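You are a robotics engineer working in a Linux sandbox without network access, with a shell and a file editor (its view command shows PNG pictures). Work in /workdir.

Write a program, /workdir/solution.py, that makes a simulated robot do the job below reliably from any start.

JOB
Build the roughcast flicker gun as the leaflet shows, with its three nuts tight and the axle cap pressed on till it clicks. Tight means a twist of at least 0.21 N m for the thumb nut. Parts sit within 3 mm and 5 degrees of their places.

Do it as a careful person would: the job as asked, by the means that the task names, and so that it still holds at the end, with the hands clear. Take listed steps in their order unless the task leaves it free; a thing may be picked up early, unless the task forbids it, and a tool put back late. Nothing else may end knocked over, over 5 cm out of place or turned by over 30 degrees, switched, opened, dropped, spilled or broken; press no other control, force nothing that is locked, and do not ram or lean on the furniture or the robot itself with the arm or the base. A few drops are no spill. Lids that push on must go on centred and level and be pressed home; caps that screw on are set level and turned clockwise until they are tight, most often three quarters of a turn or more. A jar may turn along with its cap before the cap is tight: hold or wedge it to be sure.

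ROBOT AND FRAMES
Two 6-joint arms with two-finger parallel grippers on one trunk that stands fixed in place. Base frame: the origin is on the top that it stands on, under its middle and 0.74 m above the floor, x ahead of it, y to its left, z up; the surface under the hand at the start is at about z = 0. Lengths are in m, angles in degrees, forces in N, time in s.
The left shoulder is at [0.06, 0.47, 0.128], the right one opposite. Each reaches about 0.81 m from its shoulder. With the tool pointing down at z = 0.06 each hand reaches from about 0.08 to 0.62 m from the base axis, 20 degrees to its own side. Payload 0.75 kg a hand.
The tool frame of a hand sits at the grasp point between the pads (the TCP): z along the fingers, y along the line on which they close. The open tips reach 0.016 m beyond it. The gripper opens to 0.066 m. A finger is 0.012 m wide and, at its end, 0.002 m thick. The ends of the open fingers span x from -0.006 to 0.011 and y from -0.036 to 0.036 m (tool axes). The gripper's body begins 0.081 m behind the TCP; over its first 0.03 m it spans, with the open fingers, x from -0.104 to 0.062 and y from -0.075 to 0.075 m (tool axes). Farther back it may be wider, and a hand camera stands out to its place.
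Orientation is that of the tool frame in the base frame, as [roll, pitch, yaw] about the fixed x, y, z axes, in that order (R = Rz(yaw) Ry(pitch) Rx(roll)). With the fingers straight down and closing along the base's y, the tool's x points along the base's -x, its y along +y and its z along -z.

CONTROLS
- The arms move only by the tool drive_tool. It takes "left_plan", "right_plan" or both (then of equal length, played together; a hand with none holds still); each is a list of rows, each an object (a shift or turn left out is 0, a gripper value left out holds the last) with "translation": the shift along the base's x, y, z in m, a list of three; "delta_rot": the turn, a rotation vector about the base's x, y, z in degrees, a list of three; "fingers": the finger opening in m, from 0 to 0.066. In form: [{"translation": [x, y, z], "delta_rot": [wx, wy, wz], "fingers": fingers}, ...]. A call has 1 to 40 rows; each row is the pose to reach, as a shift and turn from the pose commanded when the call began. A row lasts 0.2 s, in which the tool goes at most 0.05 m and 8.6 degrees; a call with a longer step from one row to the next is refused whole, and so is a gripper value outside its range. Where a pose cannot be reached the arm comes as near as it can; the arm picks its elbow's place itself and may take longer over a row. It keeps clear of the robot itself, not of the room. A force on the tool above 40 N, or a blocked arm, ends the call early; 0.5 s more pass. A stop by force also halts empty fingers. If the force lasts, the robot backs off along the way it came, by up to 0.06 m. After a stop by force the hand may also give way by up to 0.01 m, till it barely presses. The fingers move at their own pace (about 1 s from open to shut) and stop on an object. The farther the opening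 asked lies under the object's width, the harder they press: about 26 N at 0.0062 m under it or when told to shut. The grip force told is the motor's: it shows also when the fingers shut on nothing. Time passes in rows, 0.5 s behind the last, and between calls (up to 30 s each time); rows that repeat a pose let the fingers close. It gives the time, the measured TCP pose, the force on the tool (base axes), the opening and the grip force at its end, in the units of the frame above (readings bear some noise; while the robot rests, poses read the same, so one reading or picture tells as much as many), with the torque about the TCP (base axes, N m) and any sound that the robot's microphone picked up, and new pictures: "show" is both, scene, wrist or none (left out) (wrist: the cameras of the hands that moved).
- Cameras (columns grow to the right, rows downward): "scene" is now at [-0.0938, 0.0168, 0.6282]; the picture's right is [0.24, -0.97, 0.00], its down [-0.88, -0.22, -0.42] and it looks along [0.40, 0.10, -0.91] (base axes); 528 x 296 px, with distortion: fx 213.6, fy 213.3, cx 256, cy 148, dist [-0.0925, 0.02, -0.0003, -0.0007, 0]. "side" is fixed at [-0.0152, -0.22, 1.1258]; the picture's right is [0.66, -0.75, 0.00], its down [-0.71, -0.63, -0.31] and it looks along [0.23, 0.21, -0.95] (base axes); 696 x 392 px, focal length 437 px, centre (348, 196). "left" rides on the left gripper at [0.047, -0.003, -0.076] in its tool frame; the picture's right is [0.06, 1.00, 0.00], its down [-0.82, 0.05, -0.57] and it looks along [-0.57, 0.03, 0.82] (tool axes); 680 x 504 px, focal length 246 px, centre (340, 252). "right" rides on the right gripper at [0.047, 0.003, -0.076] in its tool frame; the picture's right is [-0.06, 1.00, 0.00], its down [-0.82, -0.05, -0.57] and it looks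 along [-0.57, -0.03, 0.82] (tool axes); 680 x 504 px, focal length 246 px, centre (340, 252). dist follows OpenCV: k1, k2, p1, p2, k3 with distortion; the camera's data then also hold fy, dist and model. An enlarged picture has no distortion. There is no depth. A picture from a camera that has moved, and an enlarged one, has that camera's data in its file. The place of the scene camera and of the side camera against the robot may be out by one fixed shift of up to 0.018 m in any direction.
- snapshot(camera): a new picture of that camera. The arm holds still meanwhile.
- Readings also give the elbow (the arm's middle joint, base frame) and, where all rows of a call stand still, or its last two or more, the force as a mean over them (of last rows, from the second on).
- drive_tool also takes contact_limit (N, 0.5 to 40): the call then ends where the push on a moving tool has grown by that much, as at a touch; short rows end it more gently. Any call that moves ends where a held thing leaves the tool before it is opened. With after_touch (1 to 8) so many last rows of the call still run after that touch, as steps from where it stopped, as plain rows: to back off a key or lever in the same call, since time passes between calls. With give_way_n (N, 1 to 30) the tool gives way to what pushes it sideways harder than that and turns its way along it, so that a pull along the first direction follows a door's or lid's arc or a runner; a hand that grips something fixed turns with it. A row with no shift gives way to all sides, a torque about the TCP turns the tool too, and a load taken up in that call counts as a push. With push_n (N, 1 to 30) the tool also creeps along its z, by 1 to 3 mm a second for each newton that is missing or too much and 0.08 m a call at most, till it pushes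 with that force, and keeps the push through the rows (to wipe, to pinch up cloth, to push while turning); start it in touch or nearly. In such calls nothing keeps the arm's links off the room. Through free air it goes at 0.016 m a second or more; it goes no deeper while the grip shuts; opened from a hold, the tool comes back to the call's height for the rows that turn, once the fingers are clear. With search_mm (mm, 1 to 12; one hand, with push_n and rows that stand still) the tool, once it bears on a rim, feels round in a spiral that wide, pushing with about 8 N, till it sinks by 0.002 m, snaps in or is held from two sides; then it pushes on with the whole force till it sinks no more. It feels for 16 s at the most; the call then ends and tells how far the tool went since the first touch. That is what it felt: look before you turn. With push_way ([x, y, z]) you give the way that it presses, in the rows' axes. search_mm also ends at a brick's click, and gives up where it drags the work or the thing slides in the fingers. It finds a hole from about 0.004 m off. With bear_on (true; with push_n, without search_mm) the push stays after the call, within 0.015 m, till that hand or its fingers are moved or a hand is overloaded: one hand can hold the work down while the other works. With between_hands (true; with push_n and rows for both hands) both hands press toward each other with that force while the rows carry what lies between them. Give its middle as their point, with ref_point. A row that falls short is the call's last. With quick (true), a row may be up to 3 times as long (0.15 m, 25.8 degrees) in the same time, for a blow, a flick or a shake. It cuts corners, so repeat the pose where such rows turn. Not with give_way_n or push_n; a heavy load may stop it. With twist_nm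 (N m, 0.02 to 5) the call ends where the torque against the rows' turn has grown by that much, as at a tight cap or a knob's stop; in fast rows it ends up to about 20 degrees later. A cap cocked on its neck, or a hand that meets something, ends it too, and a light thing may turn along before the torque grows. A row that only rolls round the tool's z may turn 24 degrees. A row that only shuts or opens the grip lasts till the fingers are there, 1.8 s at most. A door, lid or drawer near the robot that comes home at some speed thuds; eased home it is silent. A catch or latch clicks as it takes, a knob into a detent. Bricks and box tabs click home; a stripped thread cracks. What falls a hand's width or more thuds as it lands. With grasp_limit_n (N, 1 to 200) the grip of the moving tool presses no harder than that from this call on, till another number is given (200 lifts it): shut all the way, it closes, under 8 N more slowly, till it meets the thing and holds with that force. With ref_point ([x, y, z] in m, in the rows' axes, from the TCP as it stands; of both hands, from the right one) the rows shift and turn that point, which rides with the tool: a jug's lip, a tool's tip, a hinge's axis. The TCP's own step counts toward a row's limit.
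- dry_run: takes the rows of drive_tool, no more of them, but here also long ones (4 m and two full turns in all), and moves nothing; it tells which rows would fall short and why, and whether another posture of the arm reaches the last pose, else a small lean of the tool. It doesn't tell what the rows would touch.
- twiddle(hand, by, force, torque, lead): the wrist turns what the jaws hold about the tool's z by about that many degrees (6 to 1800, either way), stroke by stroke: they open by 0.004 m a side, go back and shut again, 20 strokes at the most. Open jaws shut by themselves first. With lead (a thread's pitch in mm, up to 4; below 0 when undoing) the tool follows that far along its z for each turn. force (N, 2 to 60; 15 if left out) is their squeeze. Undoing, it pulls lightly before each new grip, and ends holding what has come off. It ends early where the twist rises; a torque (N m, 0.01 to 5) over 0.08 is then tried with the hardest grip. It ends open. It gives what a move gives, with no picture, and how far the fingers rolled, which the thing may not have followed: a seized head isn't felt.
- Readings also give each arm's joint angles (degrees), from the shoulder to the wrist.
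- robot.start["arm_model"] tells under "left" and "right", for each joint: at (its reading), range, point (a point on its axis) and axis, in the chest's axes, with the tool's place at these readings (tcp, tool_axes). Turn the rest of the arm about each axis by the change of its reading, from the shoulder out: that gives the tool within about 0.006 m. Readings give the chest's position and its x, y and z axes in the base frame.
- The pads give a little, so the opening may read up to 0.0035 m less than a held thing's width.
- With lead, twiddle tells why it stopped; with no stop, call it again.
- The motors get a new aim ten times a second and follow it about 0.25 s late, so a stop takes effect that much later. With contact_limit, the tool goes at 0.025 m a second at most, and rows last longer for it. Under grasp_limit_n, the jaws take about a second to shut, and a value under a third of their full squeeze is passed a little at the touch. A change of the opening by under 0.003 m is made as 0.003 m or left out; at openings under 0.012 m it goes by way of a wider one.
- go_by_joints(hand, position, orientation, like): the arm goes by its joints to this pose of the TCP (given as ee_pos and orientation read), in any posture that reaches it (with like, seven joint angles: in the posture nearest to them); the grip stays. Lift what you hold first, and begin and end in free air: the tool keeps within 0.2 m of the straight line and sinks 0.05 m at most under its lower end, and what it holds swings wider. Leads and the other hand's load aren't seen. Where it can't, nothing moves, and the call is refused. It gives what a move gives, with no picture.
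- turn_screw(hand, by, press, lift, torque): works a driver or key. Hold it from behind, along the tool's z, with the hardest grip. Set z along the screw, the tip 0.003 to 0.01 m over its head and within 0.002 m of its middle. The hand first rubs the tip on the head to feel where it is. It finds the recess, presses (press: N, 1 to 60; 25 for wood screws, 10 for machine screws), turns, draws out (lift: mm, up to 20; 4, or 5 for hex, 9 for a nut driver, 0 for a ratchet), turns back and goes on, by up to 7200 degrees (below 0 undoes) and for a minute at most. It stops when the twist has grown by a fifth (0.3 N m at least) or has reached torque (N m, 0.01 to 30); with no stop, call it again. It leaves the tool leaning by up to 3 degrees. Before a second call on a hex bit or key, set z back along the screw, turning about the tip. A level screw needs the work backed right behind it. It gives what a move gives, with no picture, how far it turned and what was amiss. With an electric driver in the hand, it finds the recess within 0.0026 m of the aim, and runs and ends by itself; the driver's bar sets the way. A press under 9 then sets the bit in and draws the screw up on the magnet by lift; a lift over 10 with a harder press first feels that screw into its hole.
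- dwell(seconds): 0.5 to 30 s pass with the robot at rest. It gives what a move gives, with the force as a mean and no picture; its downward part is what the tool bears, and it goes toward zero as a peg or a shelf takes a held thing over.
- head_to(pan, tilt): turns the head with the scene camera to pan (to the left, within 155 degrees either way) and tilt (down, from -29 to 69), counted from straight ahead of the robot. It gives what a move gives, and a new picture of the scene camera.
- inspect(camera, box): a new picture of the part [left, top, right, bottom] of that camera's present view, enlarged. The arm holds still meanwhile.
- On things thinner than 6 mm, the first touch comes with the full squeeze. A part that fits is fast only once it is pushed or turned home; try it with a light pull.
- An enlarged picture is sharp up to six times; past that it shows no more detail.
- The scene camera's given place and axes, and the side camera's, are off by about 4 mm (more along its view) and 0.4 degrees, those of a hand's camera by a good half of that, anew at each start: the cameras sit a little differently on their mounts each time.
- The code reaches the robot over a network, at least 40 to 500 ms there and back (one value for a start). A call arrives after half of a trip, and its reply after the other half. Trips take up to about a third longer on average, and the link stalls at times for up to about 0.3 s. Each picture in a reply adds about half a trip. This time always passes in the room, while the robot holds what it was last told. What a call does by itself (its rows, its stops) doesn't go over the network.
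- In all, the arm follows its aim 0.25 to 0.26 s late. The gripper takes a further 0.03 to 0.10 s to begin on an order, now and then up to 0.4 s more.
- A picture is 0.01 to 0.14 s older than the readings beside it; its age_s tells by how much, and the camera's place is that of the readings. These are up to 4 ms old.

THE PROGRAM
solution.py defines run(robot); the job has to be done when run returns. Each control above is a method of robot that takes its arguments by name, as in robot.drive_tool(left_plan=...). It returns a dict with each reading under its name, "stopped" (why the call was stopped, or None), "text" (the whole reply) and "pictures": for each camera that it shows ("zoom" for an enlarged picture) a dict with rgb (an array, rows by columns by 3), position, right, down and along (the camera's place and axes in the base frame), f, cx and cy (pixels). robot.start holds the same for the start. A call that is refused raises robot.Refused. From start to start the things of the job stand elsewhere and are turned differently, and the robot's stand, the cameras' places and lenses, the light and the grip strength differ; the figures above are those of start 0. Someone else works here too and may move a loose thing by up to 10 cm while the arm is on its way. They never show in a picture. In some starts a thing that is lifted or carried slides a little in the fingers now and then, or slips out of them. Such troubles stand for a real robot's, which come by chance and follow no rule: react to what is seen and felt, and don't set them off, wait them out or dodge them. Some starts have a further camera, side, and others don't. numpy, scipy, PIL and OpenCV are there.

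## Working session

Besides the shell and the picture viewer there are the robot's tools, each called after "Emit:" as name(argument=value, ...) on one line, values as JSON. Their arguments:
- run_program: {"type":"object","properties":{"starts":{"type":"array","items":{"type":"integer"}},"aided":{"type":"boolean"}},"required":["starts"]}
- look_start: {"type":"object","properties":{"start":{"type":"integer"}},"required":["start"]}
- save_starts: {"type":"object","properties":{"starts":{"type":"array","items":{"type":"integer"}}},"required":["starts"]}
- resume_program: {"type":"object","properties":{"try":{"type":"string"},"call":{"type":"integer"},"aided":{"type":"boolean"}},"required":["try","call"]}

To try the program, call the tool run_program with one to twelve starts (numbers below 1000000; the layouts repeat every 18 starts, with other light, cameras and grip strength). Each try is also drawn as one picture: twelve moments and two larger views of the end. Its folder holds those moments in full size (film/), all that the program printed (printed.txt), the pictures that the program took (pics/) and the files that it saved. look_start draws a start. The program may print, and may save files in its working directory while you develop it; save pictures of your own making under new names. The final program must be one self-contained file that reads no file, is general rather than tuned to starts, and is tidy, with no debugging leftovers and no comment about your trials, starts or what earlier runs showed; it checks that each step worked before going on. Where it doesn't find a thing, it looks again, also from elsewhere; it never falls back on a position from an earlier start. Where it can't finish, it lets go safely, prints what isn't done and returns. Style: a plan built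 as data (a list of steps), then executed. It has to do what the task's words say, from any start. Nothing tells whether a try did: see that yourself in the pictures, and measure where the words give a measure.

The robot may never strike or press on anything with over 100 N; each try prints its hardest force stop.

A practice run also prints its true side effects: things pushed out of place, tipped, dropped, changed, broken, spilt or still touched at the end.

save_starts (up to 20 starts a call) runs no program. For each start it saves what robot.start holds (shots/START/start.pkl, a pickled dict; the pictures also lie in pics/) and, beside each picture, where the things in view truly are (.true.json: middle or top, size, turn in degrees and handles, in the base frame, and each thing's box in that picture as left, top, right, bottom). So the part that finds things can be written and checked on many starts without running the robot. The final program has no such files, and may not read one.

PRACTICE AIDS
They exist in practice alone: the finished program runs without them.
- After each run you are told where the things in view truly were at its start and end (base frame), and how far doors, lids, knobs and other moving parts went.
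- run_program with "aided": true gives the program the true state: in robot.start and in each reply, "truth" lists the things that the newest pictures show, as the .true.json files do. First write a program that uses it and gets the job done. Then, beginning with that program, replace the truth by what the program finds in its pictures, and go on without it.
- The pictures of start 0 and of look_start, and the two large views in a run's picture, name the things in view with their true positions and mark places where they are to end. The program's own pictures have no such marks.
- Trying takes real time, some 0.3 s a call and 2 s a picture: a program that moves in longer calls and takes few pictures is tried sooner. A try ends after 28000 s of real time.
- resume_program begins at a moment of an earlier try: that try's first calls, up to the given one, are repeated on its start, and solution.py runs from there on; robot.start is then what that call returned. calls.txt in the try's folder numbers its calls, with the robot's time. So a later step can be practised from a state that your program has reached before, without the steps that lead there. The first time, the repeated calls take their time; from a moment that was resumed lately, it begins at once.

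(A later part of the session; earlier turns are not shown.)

```bash
cd /workdir && cat src/d_arm.py src/e_rig.py
```

```text
# ---------------------------------------------------------------- the arms

UPPER_ARM, FOREARM, HAND, ELBOW_SET = 305.9, 300.0, 199.7, 11.22
SHOULDER = {'left': np.array([60, 470, 128.0]), 'right': np.array([60, -470, 128.0])}
MOUNT = {'left': twist((47, -2.9, -75.75, -28.08, -26.46, 83.64)),
         'right': twist((47, 2.9, -75.6, -26.88, -28.54, 90.23))}
JOINT_LOW, JOINT_HIGH = np.array([-175, -104, 2, -175, 5, -175]), np.array([175, 70, 178, 175, 126, 175])
FRICTION = np.array([(0.27, 0.22, 0.1, 0.13, 0.15, 0.38), (-0.27, -0.15, -0.5, -0.13, -0.05, -0.33)])
SAG = np.array([(0, 1.45, 1.0, 0, 0.35, 0), (0, 0.48, 0.75, 0, 0.1, 0)])
LEANING = np.array([turn('y', -tilt) for tilt in np.arange(0, 45, 0.5)])
OPEN = 66.0


def links(side, q):
    """The elbow, the wrist and the tool's pose for the joint angles of an ideal arm."""
    base = shift(*SHOULDER[side]) @ turn('z', q[0])
    elbow = base @ turn('y', q[1] + ELBOW_SET) @ shift(z=UPPER_ARM)
    wrist = elbow @ turn('y', q[2] - ELBOW_SET) @ shift(z=FOREARM)
    return elbow[:3, 3], wrist[:3, 3], wrist @ turn('z', q[3]) @ turn('y', q[4]) @ turn('z', q[5]) @ shift(z=HAND)


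def chain(side, q):
    return links(side, q)[2]


def joints(side, T):
    """The joint angles of an ideal arm for tool poses; NaN where they are out of reach."""
    x, y, z = np.moveaxis(T[..., :3, 3] - HAND * T[..., :3, 2] - SHOULDER[side], -1, 0)
    reach, waist, lean = np.sqrt(x * x + y * y + z * z), np.arctan2(y, x), np.arctan2(np.hypot(x, y), z)
    with np.errstate(invalid='ignore'):
        upper = lean - np.arccos((UPPER_ARM ** 2 + reach ** 2 - FOREARM ** 2) / (2 * UPPER_ARM * reach))
        fore = lean + np.arccos((FOREARM ** 2 + reach ** 2 - UPPER_ARM ** 2) / (2 * FOREARM * reach))
    cw, sw, cf, sf = np.cos(waist), np.sin(waist), np.cos(fore), np.sin(fore)
    back = np.stack([cw * cf, sw * cf, -sf, -sw, cw, 0 * cw, cw * sf, sw * sf, cf], -1).reshape(x.shape + (3, 3))
    M = back @ T[..., :3, :3]
    q = np.stack([waist, upper, fore - upper, np.arctan2(M[..., 1, 2], M[..., 0, 2]),
                  np.arccos(np.clip(M[..., 2, 2], -1, 1)), np.arctan2(M[..., 2, 1], -M[..., 2, 0])], -1)
    return np.degrees(q) + (0, -ELBOW_SET, ELBOW_SET, 0, 0, 0)


def burden(q):
    """The arm's own weight on each joint, roughly from 0 to 1."""
    upper, fore = np.radians(q[..., 1] + ELBOW_SET), np.radians(q[..., 1] + q[..., 2])
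    roll, pitch = np.radians(q[..., 3]), np.radians(q[..., 4])
    hand = np.sin(fore) * np.cos(pitch) + np.cos(fore) * np.sin(pitch) * np.cos(roll)
    none = 0 * hand
    return np.stack([none, np.sin(upper) + 0.55 * np.sin(fore) + 0.1 * hand, np.sin(fore) + 0.2 * hand, none, hand, none], -1)


def span(*postures):
    """Roughly how far the hand goes through these postures."""
    return norm(np.diff(postures, axis=0) * (9.5, 9.5, 7.5, 3.5, 4, 2), axis=1).sum()


def sweep(side, a, b, shares):
    """Postures between two others: the first three joints go evenly, and the tool keeps its lean as it swings."""
    tools = [chain(side, a + (b - a) * s) for s in np.linspace(0, 1, 7)]
    swing = wrap(np.diff([np.degrees(np.arctan2(T[1, 1], T[0, 1])) for T in tools])).sum()
    rest = untwist(inv(turn('z', swing) @ tools[0]) @ tools[-1])[3:]
    poses = []
    for s in shares:
        T = turn('z', swing * s) @ tools[0] @ twist(np.r_[0, 0, 0, rest * s])
        T[:3, 3] = links(side, a + (b - a) * s)[1] + HAND * T[:3, 2]
        poses.append(T)
    return joints(side, np.array(poses))


def pointing(heading, tilt=0.0):
    """A tool that points down, leant by tilt toward heading. With tilt above 0 its camera is underneath."""
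    return turn('z', heading) @ turn('y', 180 - tilt)


def camera_pose(picture):
    T = shift(*np.array(picture['position']) * 1000)
    T[:3, :3] = Rotation.from_matrix(np.c_[picture['right'], picture['down'], picture['along']]).as_matrix()
    return T


class Flaws:
    """How an arm differs from its readings: joint offsets, sag, the camera's seat and the arm's stand."""
    DOUBT = np.array([3.0] * 6 + [0.4, 0.6, 0.2] + [2.0] * 3 + [0.25] * 3 + [4, 4, 1.5, 0.4, 0.4])
    USUAL = np.array([0.0] * 6 + [0.1, -0.5, 0] + [0] * 11)

    def __init__(self, side, values=USUAL):
        self.side, self.values = side, np.array(values)
        self.mount = twist(values[9:15]) @ MOUNT[side]
        self.stand = shift(*SHOULDER[side]) @ twist([*values[15:], 0]) @ shift(*-SHOULDER[side])

    def bend(self, q):
        return self.values[:6] + burden(q) * (0, *self.values[6:8], 0, self.values[8], 0)

    def tool(self, q):
        return self.stand @ chain(self.side, q + self.bend(q))

    def camera(self, q):
        return self.tool(q) @ self.mount

    def solve(self, T):
        q = joints(self.side, inv(self.stand) @ T)
        return q - self.bend(q - self.bend(q))


class Arm:
    """One arm: true poses from its readings, and moves that allow for the friction in its joints."""

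    def __init__(self, rig, side):
        self.rig, self.side, self.flaws = rig, side, Flaws(side)
        self.offset, self.offsets = np.zeros(3), 0
        self.friction, self.rising, self.lost = FRICTION.copy(), np.zeros(6, int), True
        self.read(rig.robot.start)
        self.aim, self.goal = chain(side, self.q), self.q

    def read(self, reply):
        T = shift(*np.array(reply[self.side + '_ee_pos']) * 1000)
        T[:3, :3] = Rotation.from_euler('xyz', reply[self.side + '_orientation'], degrees=True).as_matrix()
        picture = (reply.get('pictures') or {}).get(self.side)
        if picture:
            self.offsets += 1
            self.offset += (T[:3, 3] - self.told(picture)[:3, 3] - self.offset) / self.offsets
        self.q = joints(self.side, shift(*-self.offset) @ T)
        self.width = reply[self.side + '_width'] * 1000
        self.force = np.array(reply[self.side + '_contact_force'])
        self.torque = -T[:3, 2] @ reply[self.side + '_ft_torque']

    def told(self, picture):
        return camera_pose(picture) @ inv(MOUNT[self.side])

    @property
    def tool(self):
        return self.flaws.tool(self.q)

    def jaws(self, tool=None, width=None):
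        tool, width = self.tool if tool is None else tool, self.width if width is None else width
        return [(finger, tool @ shift(y=s * width / 2)) for finger, s in zip(FINGERS, (1, -1))]

    def glance(self, q):
        """A blank view as the hand's camera would have it in a posture."""
        lens = self.rig.robot.start['pictures'][self.side]
        return View(np.ones_like(lens['rgb']), self.flaws.camera(q), lens['f'], lens['cx'], lens['cy'])

    def look(self, points=None, box=None):
        """A picture from the hand, enlarged on the points or on a box if there is one."""
        if points is not None:
            picture = self.rig.enlarge(self.side, self.glance(self.q), points)
        elif box is not None:
            picture = self.rig.call('inspect', camera=self.side, box=box)['pictures']['zoom']
        else:
            picture = self.rig.call('snapshot', camera=self.side)['pictures'][self.side]
        self.q = joints(self.side, self.told(picture))
        return as_view(picture, self.flaws.camera(self.q))

    def overview(self):
        """The table as the hand sees it."""
        size = self.glance(self.q).size
        return from_above([self.look(box=(np.array([x, y, x + 0.53, y + 0.53]) * np.tile(size, 2)).tolist())
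                           for x, y in itertools.product((0, 0.47), repeat=2)])

    def lag(self, q):
        """How far each joint ends from its command when it comes falling, and when it comes rising."""
        return self.friction + SAG * burden(q)

    def regain(self):
        """After a stop the commanded pose is not known: this sets it anew. The hand has to be in free air."""
        if self.lost:
            command = self.q - self.lag(self.q).mean(0)
            self.aim, self.goal, self.lost = chain(self.side, command), self.q, False
            self.rig.call('go_by_joints', hand=self.side, position=(self.aim[:3, 3] / 1000).tolist(),
                          orientation=Rotation.from_matrix(self.aim[:3, :3]).as_euler('xyz', degrees=True).tolist(),
                          like=np.insert(command, 2, 0).tolist())

    def halted(self):
        self.aim, self.goal, self.lost = chain(self.side, self.q - self.lag(self.q).mean(0)), self.q, True

    def send(self, aims, fingers=None, **options):
        """Plays commanded poses, one a row."""
        while aims:
            rows = []
            for aim in aims[:40]:
                spin = Rotation.from_matrix(aim[:3, :3] @ self.aim[:3, :3].T).as_rotvec(degrees=True)
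                if norm(spin) > 150:
                    break
                rows.append({'translation': ((aim - self.aim)[:3, 3] / 1000).tolist(), 'delta_rot': spin.tolist()})
            if fingers is not None:
                rows[0]['fingers'] = float(np.clip(fingers, 0, OPEN)) / 1000
            reply = self.rig.call('drive_tool', **{self.side + '_plan': rows}, **options)
            self.aim, aims = aims[len(rows) - 1], aims[len(rows):]
            if reply['stopped']:
                self.halted()
                if 'left the tool' in reply['stopped']:
                    raise Lost('the %s hand lost what it held' % self.side)
                break
        return reply

    def play(self, path, pace=40.0, free=True, rest=0, **options):
        """Follows joint angles at `pace` mm a row. In free air the end teaches what the joints lag."""
        aims, command, moved = [], joints(self.side, self.aim), np.zeros(6)
        for q in path:
            if np.isnan(q).any():
                raise Trouble('the %s arm cannot reach a pose' % self.side)
            rising = np.where(abs(q - self.goal) > 0.04, q > self.goal, self.rising)
            self.rising, moved = rising, moved * (rising == self.rising) + abs(q - self.goal)
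            target = q - self.lag(q)[rising, range(6)]
            bare = untwist(inv(chain(self.side, self.goal)) @ chain(self.side, q))
            count = int(np.ceil(max(norm(bare[:3]) / pace, norm(bare[3:]) / 7.5, abs(q - self.goal).max() / 12, 1e-3)))
            while True:
                steps = [chain(self.side, command + (target - command) * (k + 1) / count) for k in range(count)]
                gaps = np.array([untwist(inv(a) @ b) for a, b in zip([chain(self.side, command)] + steps, steps)])
                if norm(gaps[:, :3], axis=1).max() < 48 and norm(gaps[:, 3:], axis=1).max() < 8.4:
                    break
                count += 1
            aims, command, self.goal = aims + steps, target, q
        reply = self.send(aims + aims[-1:] * rest, **options)
        if free and reply['stopped']:
            raise Trouble('the %s arm was stopped: %s' % (self.side, reply['stopped']))
        if free and not self.lost:
            self.friction[self.rising, range(6)] += 0.4 * (moved > 0.6) * np.clip(self.q - self.goal, -1, 1)
        return reply

    def line(self, T, start=None, step=15.0):
        """Joint angles along a straight way to a true pose."""
        start = self.flaws.tool(self.goal) if start is None else start
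        way, spin = (T - start)[:3, 3], untwist(T @ inv(start))[3:]
        count = int(np.ceil(max(norm(way) / step, norm(spin) / 7, 1e-3)))
        poses = []
        for k in np.arange(1, count + 1) / count:
            poses.append(twist(np.r_[0, 0, 0, spin * k]) @ start)
            poses[-1][:3, 3] = start[:3, 3] + way * k
        return self.flaws.solve(np.array(poses))

    def leant(self, T, pivot=0.0):
        """The pose itself if the elbow stays well bent, or else leant toward the shoulder about a point of its axis."""
        at = shift(*apply(T, (0, 0, pivot)))
        heading = turn('z', np.degrees(np.arctan2(*(at[:3, 3] - SHOULDER[self.side])[1::-1])))
        poses = at @ heading @ LEANING @ inv(at @ heading) @ T
        return poses[np.argmax(np.r_[self.flaws.solve(poses[:-1])[:, 2] > 32, True])]

    def move(self, T, pace=25.0, **options):
        return self.play(self.line(T, step=max(pace, 5)), pace, **options)

    def roll(self, angle, pace=23.5, **options):
        """Turns the wrist alone; above 0 is clockwise for a tool that points down."""
        count = int(np.ceil(abs(angle) / pace))
        rows = [{'delta_rot': (self.aim[:3, 2] * angle * (k + 1) / count).tolist()} for k in range(count)]
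        reply = self.rig.call('drive_tool', **{self.side + '_plan': rows}, **options)
        self.aim, self.goal = self.aim @ turn('z', angle), self.goal + (0, 0, 0, 0, 0, angle)
        if reply['stopped']:
            self.halted()
        return reply

    def grip(self, width, **options):
        return self.send([self.aim], fingers=width, **options)


def as_view(picture, pose):
    return View(np.ascontiguousarray(picture['rgb']), pose, picture['f'], picture['cx'], picture['cy'])
# ---------------------------------------------------------------- the robot as a whole

HEAD_DOUBT = np.array([10, 10, 10, 0.4, 0.4, 0.4])
CALIBRATION = [(360, 380, 240, -20, 20), (300, 200, 235, 0, 0), (200, 150, 235, -50, 0), (330, 90, 240, 90, 0),
               (310, 100, 240, 155, 0), (330, 50, 240, 150, -30), (240, 30, 300, -20, 25), (230, 60, 235, 25, 15),
               (300, 110, 240, -100, 0), (240, 240, 230, -160, 0)]


class Rig:
    """Both arms and the head camera, all calibrated against the grain of the table top."""

    def __init__(self, robot):
        self.robot, self.heard = robot, ''
        self.arms = {side: Arm(self, side) for side in SHOULDER}
        self.lens, self.head_flaw = None, np.eye(4)

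    def call(self, name, **arguments):
        try:
            reply = getattr(self.robot, name)(**arguments)
        except self.robot.Refused as refusal:
            raise Trouble('%s was refused: %s' % (name, refusal))
        if 'left_ee_pos' in reply:
            for arm in self.arms.values():
                arm.read(reply)
        self.heard += str(reply.get('heard') or '')
        return reply

    def prepare(self):
        """Lifts both hands out of the head's sight, calibrates, and gives the view of the whole table."""
        for side, arm in self.arms.items():
            arm.regain()
            arm.move(arm.leant(shift(z=max(300 - arm.tool[2, 3], 0)) @ arm.tool))
            arm.play([self.rest(side)])
        self.lens = self.call('head_to', pan=5, tilt=62)['pictures']['scene']
        return self.calibrate(self.overview())

    def enlarge(self, camera, view, points, zoom=None, bulge=0.0):
        uv = view.project(np.asarray(points, float)) - (view.cx, view.cy)
        uv = uv * (1 + bulge * np.minimum((uv ** 2).sum(1, keepdims=True) / view.f ** 2, 1.5)) + (view.cx, view.cy)
        low, high = np.clip(uv.min(0), 0, view.size), np.clip(uv.max(0), 0, view.size)
        size = view.size / (zoom or np.clip((view.size / (high - low + 1)).min(), 1.05, 6))
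        corner = np.clip((low + high - size) / 2, 0, view.size - size)
        return self.call('inspect', camera=camera, box=np.r_[corner, corner + size].tolist())['pictures']['zoom']

    def head_view(self, picture):
        return as_view(picture, self.head_flaw @ camera_pose(picture))

    def head_look(self, points, zoom=None):
        return self.head_view(self.enlarge('scene', self.head_view(self.lens), points, zoom, 0.85 * self.lens['dist'][0]))

    def overview(self):
        """The whole table as the head sees it."""
        return from_above(list(self.tiles(table_points(40).reshape(-1, 3))))

    def tiles(self, points, zoom=3.6):
        lens = self.head_view(self.lens)
        uv = lens.project(points) - (lens.cx, lens.cy)
        uv = uv * (1 + 0.85 * self.lens['dist'][0] * np.minimum((uv ** 2).sum(1, keepdims=True) / lens.f ** 2, 1.5))
        uv, size = np.clip(uv + (lens.cx, lens.cy), 0, lens.size), lens.size / zoom

        def spread(values, width):
            count = int(np.ceil(max(np.ptp(values) - width, 0) / (0.9 * width))) + 1
            return np.linspace(values.min(), max(values.max() - width, values.min()), count)

        for top in spread(uv[:, 1], size[1]):
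            for left in spread(uv[abs(uv[:, 1] - top - size[1] / 2) <= size[1] / 2 + 1, 0], size[0]):
                corner = np.minimum((left, top), lens.size - size)
                reply = self.call('inspect', camera='scene', box=np.r_[corner, corner + size].tolist())
                yield self.head_view(reply['pictures']['zoom'])

    def calibrate(self, overview):
        """Fits the flaws of both arms and of the head so that all cameras see the table's grain in one place."""
        sightings, x = [], np.zeros(6 + 2 * len(Flaws.DOUBT))
        eye = shift(*overview.pose[:3, 3])

        def unpack(x):
            values = Flaws.USUAL + Flaws.DOUBT * x[6:].reshape(2, -1)
            return eye @ twist(x[:6] * HEAD_DOUBT) @ inv(eye), {s: Flaws(s, v) for s, v in zip(SHOULDER, values)}

        def misses(x):
            head, flaws = unpack(x)
            return np.array([(meet(flaws[side].camera(q), own) - meet(head @ overview.pose, other))[:, :2]
                             for side, q, own, other in sightings])

        for side, arm in self.arms.items():
            for place in CALIBRATION:
                arm.play([self.posture(side, *place)], rest=1)
                rays = match_table(arm.look(), overview)
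                if rays:
                    some = np.linspace(0, len(rays[0]) - 1, 40).astype(int)
                    sightings.append((side, arm.q, rays[0][some], rays[1][some]))
            arm.play([self.rest(side)])
        while min(sum(s[0] == side for s in sightings) for side in SHOULDER) >= 5:
            x = least_squares(lambda x: np.r_[misses(x).ravel(), x], x, method='lm').x
            errors = norm(misses(x), axis=2).mean(1)
            if errors.max() < 1.2:
                self.head_flaw, flaws = unpack(x)
                for side, arm in self.arms.items():
                    arm.flaws = flaws[side]
                return overview.moved(self.head_flaw)
            sightings.pop(errors.argmax())
        raise Trouble('the cameras could not be matched to each other')

    def posture(self, side, x, y, z, swing=0.0, tilt=0.0):
        """Joint angles for a place given as for the left arm; swing turns the tool from the arm's own heading."""
        s = 1 if side == 'left' else -1
        heading = np.degrees(np.arctan2(s * y - SHOULDER[side][1], x - SHOULDER[side][0]))
        return self.arms[side].flaws.solve(shift(x, s * y, z) @ pointing(heading + s * swing, tilt))

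    def rest(self, side):
        return self.posture(side, 270, 370, 310)
```

```bash
cd /workdir && cat src/f_survey.py src/g_space.py src/h_grips.py
```

```text
# ---------------------------------------------------------------- finding the parts

Look = namedtuple('Look', 'count tint slack step yaws lying', defaults=[None])
ANY_WAY = np.arange(0, 360, 7.5)
LOOKS = {
    'leaflet': Look(1, (-0.15, 0.2), 0.1, 5, range(-20, 21, 4)),
    'frame': Look(1, (-0.6, 0.62), 0.2, 5, ANY_WAY),
    'plate': Look(1, (-0.74, 0.7), 0.2, 5, ANY_WAY),
    'hood': Look(1, (-0.12, 0.16), 0.08, 5, ANY_WAY),
    'rack': Look(1, (0.0, -0.05), 0.1, 3, range(-110, -69, 4)),
    'crank': Look(1, (0.9, 0.1), 0.35, 3, ANY_WAY),
    'wheel': Look(4, (-0.19, 0.26), 0.1, 2, (0, 22.5, 45, 67.5)),
    'spacer': Look(3, (-0.17, 0.18), 0.1, 2, (0,)),
    'shaft': Look(1, (-0.03, 0.05), 0.15, 2, (0, 30, 60), shift(-78, 0, 13) @ turn('y', 92.3)),
    'handle': Look(1, (0.08, -0.28), 0.13, 2, (0,), shift(-56, 0, 15.6) @ turn('y', 90)),
    'bar': Look(1, (0.16, -0.72), 0.25, 2, (0,), shift(-55, 0, 6.8) @ turn('y', 90)),
    'nut': Look(3, (-0.1, -0.35), 0.5, 2, (0,)),
    'cap': Look(1, (-0.2, 0.25), 0.13, 2, (0,)),
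}
YAW_DOUBT = {'wheel': 10, 'shaft': 12, 'nut': 8, 'spacer': 0.01, 'handle': 0.01, 'bar': 0.01, 'cap': 0.01}


class Thing:
    """Something on the table. It is loose, held, fitted (a part of the gun) or fixed."""

    def __init__(self, kind, pose):
        self.kind, self.shape, self.pose = kind, SHAPES[kind], pose
        self.state = 'loose' if kind in GRIPS else 'fitted' if kind == 'frame' else 'fixed'

    @property
    def body(self):
        return self.shape, self.pose

    @property
    def points(self):
        return apply(self.pose, self.shape.skin)


def tints(view):
    """The colour of each pixel of a view from above, set against the colour of the table's wood."""
    if 'tints' not in view.cache:
        soft = np.log(cv2.GaussianBlur(view.rgb.astype(np.float32), (0, 0), 1) + 4)
        hue, ground = soft[..., ::2] - soft[..., 1:2], table_points(1)[:soft.shape[0], :soft.shape[1]]
        wood = (abs(ground[..., 0] - 330) < 280) & (abs(ground[..., 1]) < 480) & (soft[..., 1] > np.log(35)) & (hue[..., 0] > hue[..., 1])
        view.cache['tints'] = hue - np.median(hue[wood], 0)
    return view.cache['tints']


def bare(view, bodies):
    """Which pixels none of the bodies covers."""
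    mask = view.rgb.any(2).astype(np.uint8)
    for shape, pose in bodies:
        corners = apply(pose, shape.quads)
        for quad in view.project(corners[corners[..., 2].max(1) < view.pose[2, 3] - 20]):
            cv2.fillConvexPoly(mask, np.round(quad).astype(np.int32), 0)
    return cv2.erode(mask, np.ones((3, 3))).astype(np.float32)


def find_walls(view):
    """The walls behind the table and to its left, which stand just beyond where the wood ends."""
    grey, walls = np.diff(tints(view))[..., 0], []
    for profile, high, low in ((np.median(np.c_[grey[:, 280:580], grey[:, 1120:1400]], 1), TABLE[0][1], 560),
                               (np.median(grey[200:650], 0), TABLE[1][1], 480)):
        steps = np.convolve(profile[:high - low], np.repeat((-0.1, 0.1), 10), 'valid')
        walls.append(high - steps.argmax() + 10 if steps.max() > 0.1 else high)
    return walls


def floor(things, places):
    """The height of what a part stands on at these places: the rack's board, the table, or -1 at the board's edge."""
    for rack in (t for t in things if t.kind == 'rack'):
        outside = (abs(apply(inv(rack.pose), places)) - rack.shape.high)[:, :2].max(1)
        return np.select([outside < 2, outside < 10], [14, -1], 0)
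    return np.zeros(len(places))


def scan(view, kind, rests, step, things, covers):
    """Rates all places on the table for a part in each of its resting poses, and gives the best poses in turn."""
    shape, look, mask = SHAPES[kind], LOOKS[kind], bare(view, [c for c in covers if c[0] is not SHAPES['rack']])
    field, base = view.directions(step)
    field = field * cv2.resize(mask, field.shape[1::-1], interpolation=cv2.INTER_AREA)[..., None]
    colour = np.exp(-0.5 * ((tints(view) - np.float32(look.tint)) ** 2).sum(2) / look.slack ** 2) * mask
    grid = np.array(list(itertools.product(np.arange(-20, 20) * step, repeat=2)), np.float32)
    rated, tried = [], []

    def slid(points, grid):
        uv = view.project(points)
        slopes = np.stack([view.project(points + d) - uv for d in np.eye(3)[:2]]).reshape(2, -1)
        return uv.astype(np.float32) + (grid @ slopes.astype(np.float32)).reshape(len(grid), -1, 2)

    for centre in table_points(40 * step).reshape(-1, 3):
        heights = floor(things, level(grid, 0) + centre)
        for z, rest in itertools.product(np.unique(heights[heights >= 0]), rests):
            T = shift(*centre[:2], z) @ rest
            if sample(colour, slid(apply(T, shape.dots), grid[::7])).mean(1).max() < 0.15:
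                continue
            points, ways = shape.contour(apply(inv(T), view.pose[:3, 3]), shape.radius / 9)
            edges = sample(field, (slid(apply(T, points), grid) + 0.5) / base - 0.5).reshape(len(grid), -1)
            score = edges @ doubled(view.normals(T, points, ways)[1]).ravel() / len(points) * np.sqrt(step)
            score = ((score + 0.3 * sample(colour, slid(apply(T, shape.dots), grid)).mean(1)) * (heights == z)).reshape(40, 40)
            peaks = np.flatnonzero((score == cv2.dilate(score, np.ones((13, 13)))) & (score > 0.4))
            rated += [(score.flat[k], shift(*grid[k]) @ T) for k in peaks]
    for _, T in sorted(rated, key=lambda r: -r[0]):
        if all(norm(apply(T, shape.middle) - other) > 4 * step for other in tried):
            tried.append(apply(T, shape.middle))
            yield T


def survey(view, things, covers):
    """Brings the list of things up to date with a view from above. The covers are the robot's own parts."""
    def bodies(*ignored):
        return covers + [t.body for t in things if t not in ignored]

    for thing in [t for t in things if t.state == 'loose']:
        found = fit(thing.shape, thing.pose, (1.5, 1.5, 1, 0.3, 0.3, 2), [view], bodies(thing))
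        if found.seen > 0.45 and not found.likely:
            things.remove(thing)
    ways = [(kind, [turn('z', yaw) for yaw in look.yaws], look.step, (look.step, look.step, 0.2, 0.1, 0.1))
            for kind, look in LOOKS.items()]
    ways += [(kind, [turn('z', yaw) @ look.lying for yaw in ANY_WAY], 4, (6, 5, 6, 4, 6))
             for kind, look in LOOKS.items() if look.lying is not None]
    for kind, rests, step, doubt in ways:
        missing = LOOKS[kind].count - sum(t.kind == kind for t in things)
        guesses = itertools.islice(scan(view, kind, rests, step, things, bodies()), missing + 4) if missing else ()
        finds = [fit(SHAPES[kind], T, (*doubt, YAW_DOUBT.get(kind, 3)), [view], bodies()) for T in guesses]
        for found in sorted(finds, key=lambda f: -f.merit):
            apart = all(norm((found.pose - t.pose)[:3, 3]) > 20 for t in things if t.kind == kind)
            borne = tilt_of(found.pose) > 45 or abs(floor(things, found.pose[None, :3, 3])[0] - found.pose[2, 3]) < 0.9
            if missing and apart and borne and found.sure and found.seen > 0.33:
                things.append(Thing(kind, found.pose))
                missing -= 1
# ---------------------------------------------------------------- free space

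PAD = np.array([2.5, 0, 11])
STAND_POINTS = [circle(r, z, at[:2], 60) for at in SHOULDER.values() for r, z in ((110, 20), (70, 70))]


def hand_points(width):
    return np.concatenate([FINGERS[0].skin[::2] + (0, width / 2, 0), FINGERS[1].skin[::2] - (0, width / 2, 0), PALM.skin])


class Space:
    """What an arm has to keep clear of: things, walls and the stands of the arms."""

    def __init__(self, arm, things, walls):
        self.arm, self.walls = arm, np.array(walls)
        self.tree = cKDTree(np.concatenate([t.points for t in things] + STAND_POINTS), balanced_tree=False, compact_nodes=False)

    def gap(self, q, points, enough=20.0):
        """The least distance from the arm, with these points riding on its tool, to anything but the table."""
        if not ((q > JOINT_LOW) & (q < JOINT_HIGH)).all():
            return -np.inf
        elbow, wrist, _ = links(self.arm.side, q)
        limb, points = np.linspace(elbow, wrist, 10), apply(self.arm.flaws.tool(q), points)
        corner = SHOULDER[self.arm.side][:2] + polar(300 * np.sin(np.radians(q[1])), q[0])
        rough = min((self.walls - points[:, :2].max(0)).min(), (self.walls - np.r_[limb[:, :2], [corner]].max(0)).min() - 40,
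                    self.tree.query(limb, distance_upper_bound=enough + 45)[0].min() - 45, points[:, 2].min() + enough - 1)
        return min(rough, self.tree.query(points, distance_upper_bound=enough)[0].min(), enough)

    def route(self, start, goal, points, margin=12.0):
        """Postures that lead to the goal with the margin to spare."""
        side, flaws, rng = self.arm.side, self.arm.flaws, np.random.default_rng(0)
        ends = [(q, min(self.gap(q, points), apply(flaws.tool(q), points)[:, 2].min(), margin) - 1) for q in (start, goal)]

        def leg(a, b, step):
            count = int(span(a, b) / step) + 1
            return sweep(side, a, b, np.arange(1, count + 1) / count)

        def free(a, b):
            way = leg(a, b, 14)
            if not abs(np.diff([a, *way, b], axis=0)).max() < 15:
                return False
            for q in rng.permutation(way):
                near = min([margin] + [gap + 0.1 * span(q, end) for end, gap in ends])
                if self.gap(q, points, margin) < near or apply(flaws.tool(q), points)[:, 2].min() < near:
                    return False
            return True

        def through(*vias):
            return np.concatenate([leg(a, b, 38) for a, b in itertools.pairwise((start, *vias, goal))])

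        if free(start, goal):
            return through()
        vias, out, back = [], [], []
        for share, spread in itertools.product(np.r_[np.zeros(12), np.ones(12), rng.random(26)], (0.3, 0.5, 0.8, 1.1, 1.4, 1.8)):
            tool = flaws.tool(sweep(side, start, goal, [share])[0])
            tool[:3, 3] += rng.normal((0, 0, 90), 55) * spread
            q = flaws.solve(self.arm.leant(tool))
            if tool[2, 3] > 60 and self.gap(q, points, margin + 5) >= margin + 5:
                vias.append((q, min(tool[2, 3], 300)))
        for q, z in sorted(vias, key=lambda via: span(start, via[0], goal)):
            leaves, arrives = free(start, q), free(q, goal)
            if leaves and arrives:
                return through(q)
            out, back = out + [(q, z)] * leaves, back + [(q, z)] * arrives
        pairs = [(span(start, a, b, goal) - 4 * min(za, zb), a, b) for (a, za), (b, zb) in itertools.product(out, back)]
        for _, a, b in sorted(pairs, key=lambda pair: pair[0])[:400]:
            if free(a, b):
                return through(a, b)
        raise Trouble('no free way for the %s arm' % side)
# ---------------------------------------------------------------- ways to hold the parts

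Grip = namedtuple('Grip', 'width spots tilts best_tilt symmetry play')
Hold = namedtuple('Hold', 'cost arm thing pose grip backing spin drop')
ROUND = range(0, 360, 15)
LEANS = (-20, -10, 0, 10, 20, 30, 40, 45)


def around(heights, headings=ROUND):
    """Spots for the fingertips on a part's axis: x, y, z and the heading of the tool."""
    return [(0, 0, z, heading) for z in heights for heading in headings]


GRIPS = {
    'shaft': Grip(13.6, around((95, 115, 135), range(0, 360, 90)), (10, 20, 30, 40), 25, 90, 0.2),
    'wheel': Grip(32, around((10.5,)), LEANS, 5, 90, 2),
    'spacer': Grip(30, around((3,)), LEANS, 5, 15, 0.01),
    'handle': Grip(29, around((85, 65)), (-30, 0, 10, 20, 30, 45, 60), 20, 15, 0.01),
    'bar': Grip(13.6, around((99, 85)), LEANS[2:], 15, 15, 0.01),
    'hood': Grip(1.8, [(*polar(66.1, a), 93, a + s) for a in range(165, 271, 15) for s in (90, 270)], LEANS, 0, 360, 2),
    'plate': Grip(36, around((9,)), LEANS, 5, 360, 2),
    'nut': Grip(27, around((3,), range(15, 360, 30)), LEANS, 0, 30, 3),
    'crank': Grip(29.6, around((7,)), LEANS, 5, 360, 2),
    'cap': Grip(20, around((3,)), LEANS, 0, 15, 0.01),
}


def grip_pose(spot, tilt):
    """The tool in a part's frame, with the lowest corner of its fingers at the spot's height."""
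    t = np.radians(tilt)
    return shift(*spot[:3]) @ shift(z=5 * np.cos(t) + 5 * abs(np.sin(t))) @ pointing(spot[3], tilt) @ shift(*-PAD)


def raised(T, heights):
    return np.array([shift(z=h) @ T for h in heights])


def strain(arm, poses):
    """How awkward these tool poses are for an arm; infinite where it cannot take them."""
    q = arm.flaws.solve(np.asarray(poses))
    if not ((q > JOINT_LOW + 3) & (q < JOINT_HIGH - 2)).all() or q[:, 2].min() < 24 or np.ptp(q, axis=0).max() > 60:
        return np.inf
    over = np.maximum([(45 - q[:, 2]) / 12, (35 - q[:, 4]) / 15, (abs(q[:, 5]) - 120) / 50, (-50 - q[:, 1]) / 30], 0)
    return ((over ** 2).sum(0) + (q[:, 3] / 45) ** 2 + abs(q[:, 5]) / 400).max()


Step = namedtuple('Step', 'name action kind at seat guide top mouths wiggle', defaults=[None] * 6 + [4])
HOVER, LIFT = 24.0, 50.0


class Bench:
    """What is known of the table, and plans for taking the parts and placing them."""

    def __init__(self, arms, things, walls):
        self.arms, self.things, self.walls = arms, things, walls
        self.rng = np.random.default_rng(0)

    def all(self, state, kind=None):
        return [t for t in self.things if t.state == state and kind in (None, t.kind)]

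    @property
    def frame(self):
        return self.all('fitted', 'frame')[0]

    def space(self, arm, *ignored):
        return Space(arm, [t for t in self.things if t not in ignored and t.state != 'held'], self.walls)

    def seat(self, step, spin=0.0):
        """Where a part is to end. What goes on the shaft follows the shaft."""
        frame = self.frame.pose
        if step.guide != 'shaft':
            return upright(*apply(frame, (*step.at, 0))[:2], step.seat, yaw_of(frame) + spin)
        top = self.all('fitted', 'shaft')[0].pose @ shift(z=SHAFT_TOP - BASE_TOP)
        return upright(*top[:2, 3], step.seat, yaw_of(frame) + wrap(yaw_of(top) - yaw_of(frame), 90) + spin)

    def shift_gun(self, old, new):
        """Slides the frame and all that is on it over the table, as some pose on it is seen to have changed."""
        spin = yaw_of(new @ inv(old))
        change = upright(*(new - turn('z', spin) @ old)[:2, 3], 0, spin)
        for thing in self.all('fitted'):
            thing.pose = change @ thing.pose

    def choose(self, thing, seat, top, whim=0.0):
        """The best hold to take a thing, carry it over the height `top` and lower it toward a seat, or None.

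        Whim adds chance to the choice, so that a hold that has failed need not come again.
        """
        spec, rise = GRIPS[thing.kind], top + HOVER - seat[2, 3]
        drops = np.r_[np.arange(0, rise - HOVER, 6), rise - 10, rise + 10]
        open_hand, tight_hand = hand_points(min(spec.width + 26, OPEN)), hand_points(spec.width + 4)
        spaces = {arm: (self.space(arm, thing), self.space(arm)) for arm in self.arms}
        poses = [thing.pose]
        if thing.kind in ('handle', 'bar', 'spacer') and tilt_of(thing.pose) > 45:
            poses.append(thing.pose @ shift(z=thing.shape.high[2]) @ turn('y', 180))

        @functools.cache
        def take_strain(arm, end, spot, tilt):
            return strain(arm, raised(poses[end] @ grip_pose(spot, tilt), (0, LIFT)))

        @functools.cache
        def put_strain(arm, spot, tilt):
            return strain(arm, raised(seat @ grip_pose(spot, tilt), (max(rise - 100, 0), rise + 10)))

        @functools.cache
        def take_room(arm, end, spot, tilt):
            tool, (others, everything) = poses[end] @ grip_pose(spot, tilt), spaces[arm]
            for reach in (45, 65, 85, 110) if apply(tool, open_hand)[:, 2].min() > 0.5 else ():
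                back = unit((0, 0, 1) - tool[:3, 2]) * reach
                if everything.gap(arm.flaws.solve(shift(*back) @ tool), open_hand) > 9:
                    way = [shift(*back * k / 3) @ tool for k in range(3)] + [shift(z=LIFT) @ tool]
                    gap = min(others.gap(q, open_hand) for q in arm.flaws.solve(np.array(way)))
                    return (((20 - gap) / 9) ** 2 if gap > 3 else np.inf), shift(*back)
            return np.inf, None

        @functools.cache
        def put_room(arm, spot, tilt):
            reached = np.inf
            for drop, q in zip(drops[::-1], arm.flaws.solve(raised(seat @ grip_pose(spot, tilt), drops[::-1]))):
                if spaces[arm][0].gap(q, tight_hand, 6) < 2.8:
                    break
                reached = drop
            return (reached / 25 if reached <= max(min(rise - HOVER - 20, 75), 0) else np.inf), reached

        options, best = [], None
        for arm, end, spot, tilt in itertools.product(spaces, range(len(poses)), spec.spots, spec.tilts):
            first = take_strain(arm, end, spot, tilt) + ((tilt - spec.best_tilt) / 18) ** 2 + whim * self.rng.random()
            for spin in range(0, 360, spec.symmetry) if first < np.inf else ():
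                turned = (*spot[:3], (spot[3] + spin) % 360)
                options.append((first + put_strain(arm, turned, tilt), arm, end, spot, turned, tilt))
        for cost, arm, end, spot, turned, tilt in sorted(options, key=lambda o: o[0]):
            least = best.cost if best else np.inf
            if cost >= least:
                break
            if cost + put_room(arm, turned, tilt)[0] < least:
                (a, backing), (b, drop) = take_room(arm, end, spot, tilt), put_room(arm, turned, tilt)
                if cost + a + b < least:
                    best = Hold(cost + a + b, arm, thing, poses[end], grip_pose(spot, tilt), backing, turned[3] - spot[3], drop)
        return best

    def spare_places(self, thing):
        """Free upright poses on the table for a thing, those within easy reach first."""
        spec, points = GRIPS[thing.kind], thing.shape.skin[::3]
        others = cKDTree(np.concatenate([t.points for t in self.things if t is not thing] + STAND_POINTS)[:, :2])
        yaws = yaw_of(self.frame.pose) + np.arange(0, spec.symmetry, 45 if spec.symmetry == 360 else 90)
        options = []
        for x, y, yaw in itertools.product(range(120, 521, 40), range(-400, 401, 40), yaws):
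            pose = upright(x, y, 0, yaw)
            room = others.query(apply(pose, points)[:, :2], distance_upper_bound=70)[0].min()
            if room > 25:
                options.append((np.hypot(x - 220, y / 1.5) - 3 * min(room, 70), pose))
        return [pose for _, pose in sorted(options, key=lambda o: o[0])]

    def place_for(self, arm, thing, place, load):
        """A spare place on which an arm can stand the thing that it holds."""
        space = self.space(arm)
        for spare, spin in itertools.product(self.spare_places(thing), range(0, 360, GRIPS[thing.kind].symmetry)):
            tools = raised(spare @ turn('z', spin) @ inv(place), (2, 40))
            if strain(arm, tools) < 2 and all(space.gap(q, load) > 12 for q in arm.flaws.solve(tools)):
                return spare @ turn('z', spin)
        raise Trouble('there is no room to put the %s down' % thing.kind)

    def detour(self, thing, step, later, limit, whim):
        """A hold and a spare place that bring a thing to where the bench `later` has a hold for its step.

        None if there are none, or if the two holds together would be worse than the limit.
        """
        best, least, found = None, limit, 0
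        for place in self.spare_places(thing)[:60]:
            double = Thing(thing.kind, place)
            then = Bench(self.arms, [t for t in later.things if t is not thing] + [double], self.walls)
            second = then.choose(double, then.seat(step), step.top)
            first = second and second.cost < least and self.choose(thing, place, 10, whim)
            if first:
                found += 1
                if first.cost + second.cost < least:
                    best, least = (first, place @ turn('z', first.spin)), first.cost + second.cost
            if found == 4:
                break
        return best

    def ahead(self, steps):
        """The bench as it will be after these steps."""
        later = Bench(self.arms, [t for t in self.things if t.state != 'loose' or all(s.kind != t.kind for s in steps)], self.walls)
        for step in steps:
            later.things.append(Thing(step.kind, later.seat(step)))
            later.things[-1].state = 'fitted'
        return later
```

```bash
cd /workdir && cat src/i_worker.py
```

```text
# ---------------------------------------------------------------- looking, taking and letting go

GATE = np.array([0.9, 1.0, 0.8, 0.9, -0.9, 1.2])
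STANDS = [(STAND, shift(*at[:2])) for at in SHOULDER.values()]


def apart(kind, a, b):
    """How far two poses of a part differ: the shift, and the turn as far as it shows."""
    middle = SHAPES[kind].middle
    spin = wrap(yaw_of(inv(a) @ b), GRIPS[kind].symmetry) if GRIPS[kind].symmetry > 30 else 0
    return norm(apply(a, middle) - apply(b, middle)), max(abs(spin), tilt_of(inv(a) @ b))


class Worker:
    """Finds parts, takes them and puts them down. `held` tells for an arm what it holds, and where in its tool frame."""

    def __init__(self, robot):
        self.rig = Rig(robot)
        self.arms, self.held = list(self.rig.arms.values()), {}
        self.bench = Bench(self.arms, [Thing('post', np.eye(4))], [high for _, high in TABLE])

    def part(self, arm):
        return arm.tool @ self.held[arm][1]

    def carry(self, arm, pose):
        """The tool's pose that brings what it holds to a pose."""
        return pose @ inv(self.held[arm][1])

    def load(self, arm):
        """The points that ride on an arm's tool."""
        if arm not in self.held:
            return hand_points(arm.width)
        thing, place = self.held[arm]
        return np.r_[hand_points(arm.width), apply(place, thing.shape.skin[::3])]

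    def covers(self, arm, *ignored):
        for holder, (thing, _) in self.held.items():
            thing.pose = self.part(holder)
        return arm.jaws() + [t.body for t in self.bench.things if t not in ignored and t.kind not in ('post', 'leaflet')]

    def travel(self, arm, goal):
        """Goes round everything to a pose or a posture."""
        goal = arm.flaws.solve(goal) if goal.ndim == 2 else goal
        arm.regain()
        arm.play(self.bench.space(arm).route(arm.goal, goal, self.load(arm)), 45, rest=1)

    def park(self, *arms):
        for arm in arms:
            if abs(arm.goal - self.rig.rest(arm.side)).max() > 1:
                self.travel(arm, self.rig.rest(arm.side))

    def rise(self, arm):
        """Draws the hand and its load up, clear of the gun if they are near it."""
        tool, points = arm.tool, apply(arm.tool, self.load(arm))
        near = points[norm(points[:, :2] - self.bench.frame.pose[:2, 3], axis=1) < 130]
        height = max(AXLE_TOP + 12 - near[:, 2].min(initial=np.inf), 120 - tool[2, 3], 15)
        goal = shift(z=height) @ tool
        if arm not in self.held:
            goal = arm.leant(shift(*-tool[:3, 2] * 10) @ shift(z=-10) @ goal)
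        arm.move(goal, 15, free=False, rest=1)

    def look_around(self):
        self.park(*self.arms)
        survey(self.rig.overview(), self.bench.things, STANDS)

    def search(self, kind):
        """Looks for a part from the hands, first at the places that the head cannot see."""
        bodies = STANDS + [t.body for t in self.bench.things]
        spots = table_points(20).reshape(-1, 3) + (0, 0, 5)
        spots = spots[(spots[:, 0] < 680) & (np.min([norm(spots - at, axis=1) for at in SHOULDER.values()], 0) < 680)]
        worth = np.where(self.rig.head_view(self.rig.lens).clear(spots, bodies), 0.05, 1)
        worth[norm(spots[:, :2], axis=1) < 90] = 0
        places = []
        for arm, x, y, swing in itertools.product(self.arms, range(100, 600, 80), range(-80, 681, 80), (-50, 0, 50)):
            q = self.rig.posture(arm.side, x, y, 215, swing, 10 if x < 400 else 25)
            if q[2] > 30 and self.bench.space(arm).gap(q, hand_points(OPEN)) >= 20:
                view = arm.glance(q)
                seen = view.clear(spots, bodies + arm.jaws(arm.flaws.tool(q), OPEN), 20)
                places.append((arm, q, seen & (unit(view.pose[:3, 3] - spots)[:, 2] > 0.72)))
        for _ in range(10):
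            if self.bench.all('loose', kind):
                return
            arm, q, seen = max(places, key=lambda place: worth @ place[2])
            worth[seen] *= 0.02
            self.park(*(other for other in self.arms if other is not arm))
            arm.grip(OPEN)
            self.travel(arm, q)
            survey(arm.overview(), self.bench.things, STANDS + arm.jaws())
            TRACE('search', kind, arm.side, arm.tool)
        raise Trouble('no %s is to be seen' % kind)

    def sight(self, arm, thing, doubt, spot=None, wide=None):
        """Fits a thing in a wide picture of the hand's camera and in one enlarged on it, or on a spot of it."""
        views, covers, doubt = [wide or arm.look()], self.covers(arm, thing), np.array(doubt)

        def seek():
            near, far = (fit(thing.shape, thing.pose, doubt * k, views, covers, spot) for k in (1, 3))
            return far if far.merit > near.merit + 0.05 else near

        rough = seek()
        points = thing.shape.hull if spot is None else np.r_[circle(14, -10), circle(14, 8)] + spot
        points = apply(rough.pose if rough.likely else thing.pose, points)
        if views[0].shows(points).mean() > 0.3:
            views.append(arm.look(points))
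        if thing.kind == 'hood':
            views.append(self.rig.head_look(points))
        found = best_of(seek(), fit(thing.shape, rough.pose, np.minimum(doubt, 6 * rough.spread + 0.3), views, covers, spot))
        TRACE('sight', thing, found, views, covers)
        return found

    def locate_gun(self, arm):
        """Lets the head see whether the gun has slid."""
        mark = (self.bench.all('fitted', 'plate') + [self.bench.frame])[0]
        views, covers = [self.rig.head_look(apply(mark.pose, mark.shape.hull))], self.covers(arm, mark)
        found = best_of(*(fit(mark.shape, mark.pose, (d, d, 0.3, 0.05, 0.05, d / 1.5), views, covers) for d in (2, 8)))
        TRACE('sight', mark, found, views, covers)
        if found.likely:
            self.bench.shift_gun(mark.pose, found.pose)

    def take(self, hold):
        arm, thing, spec = hold.arm, hold.thing, GRIPS[hold.thing.kind]
        self.park(*(other for other in self.arms if other is not arm))
        thing.pose = hold.pose
        arm.grip(min(spec.width + 26, OPEN))
        self.travel(arm, hold.backing @ thing.pose @ hold.grip)
        standing = tilt_of(thing.pose) < 45
        found = self.sight(arm, thing, (4, 4, 1, 0.5, 0.5, 3 * (spec.symmetry > 15) + 0.01) if standing else (3, 3, 3, 2, 2, 0.01))
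        if not found.likely:
            self.bench.things.remove(thing)
            raise Trouble('the %s is not where it was' % thing.kind)
        thing.pose = found.pose
        if max(apart(thing.kind, hold.pose, found.pose)) > 9:
            raise Trouble('the %s has moved' % thing.kind)
        tool = thing.pose @ hold.grip
        arm.move(shift(*hold.backing[:3, 3] * 0.4) @ tool, 12)
        arm.move(tool, 8, free=False, rest=1)
        miss = untwist(inv(tool) @ arm.tool)[:3]
        if abs(miss[0]) > 2.5 or abs(miss[2]) > 2.5:
            arm.move(tool @ shift(*-np.clip(miss, -6, 6)), 8, free=False, rest=1)
        TRACE('at grip', miss, untwist(inv(tool) @ arm.tool))
        arm.grip(0)
        TRACE('shut', arm.width, untwist(inv(tool) @ arm.tool))
        if not -4.5 < arm.width - spec.width < 4.5:
            arm.grip(min(max(arm.width, spec.width) + 20, OPEN))
            raise Trouble('the fingers did not close on the %s' % thing.kind)
        thing.state, self.held[arm] = 'held', (thing, inv(arm.tool) @ thing.pose)
        arm.move(shift(z=LIFT) @ tool, 12, rest=1)
        self.inspect_held(arm)

    def inspect_held(self, arm, wide=None):
        thing, place = self.held[arm]
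        if arm.width < GRIPS[thing.kind].width - 6:
            raise Lost('the %s is not in the hand' % thing.kind)
        found = self.sight(arm, thing, (1.5, 1.5, 1.5, 2, 2, GRIPS[thing.kind].play), wide=wide)
        if not found.likely:
            raise Trouble('the %s is not seen in the hand' % thing.kind)
        self.held[arm] = thing, inv(arm.tool) @ found.pose
        TRACE('in hand', arm.width, untwist(inv(place) @ self.held[arm][1]))

    def release(self, arm, pose, state):
        thing = self.held.pop(arm)[0]
        thing.pose, thing.state = pose, state
        arm.grip(GRIPS[thing.kind].width + 12)

    def put_down(self, arm, place):
        """Stands the held part on the table."""
        thing = self.held[arm][0]
        self.travel(arm, self.carry(arm, shift(z=30) @ place))
        with contextlib.suppress(Trouble):
            self.inspect_held(arm)
        arm.move(self.carry(arm, shift(z=10) @ place), 8, free=False)
        arm.move(self.carry(arm, shift(z=-3) @ place), 4, free=False, rest=1)
        self.release(arm, place, 'loose')
        self.rise(arm)
        found = self.sight(arm, thing, (2, 2, 1, 0.5, 0.5, GRIPS[thing.kind].play))
        if found.likely:
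            thing.pose = found.pose

    def free_hands(self):
        """Brings both arms to rest with nothing in them."""
        for arm in self.arms:
            if abs(arm.goal - self.rig.rest(arm.side)).max() > 1:
                self.rise(arm)
            if arm in self.held:
                self.put_down(arm, self.bench.place_for(arm, *self.held[arm], self.load(arm)))
        self.park(*self.arms)
```

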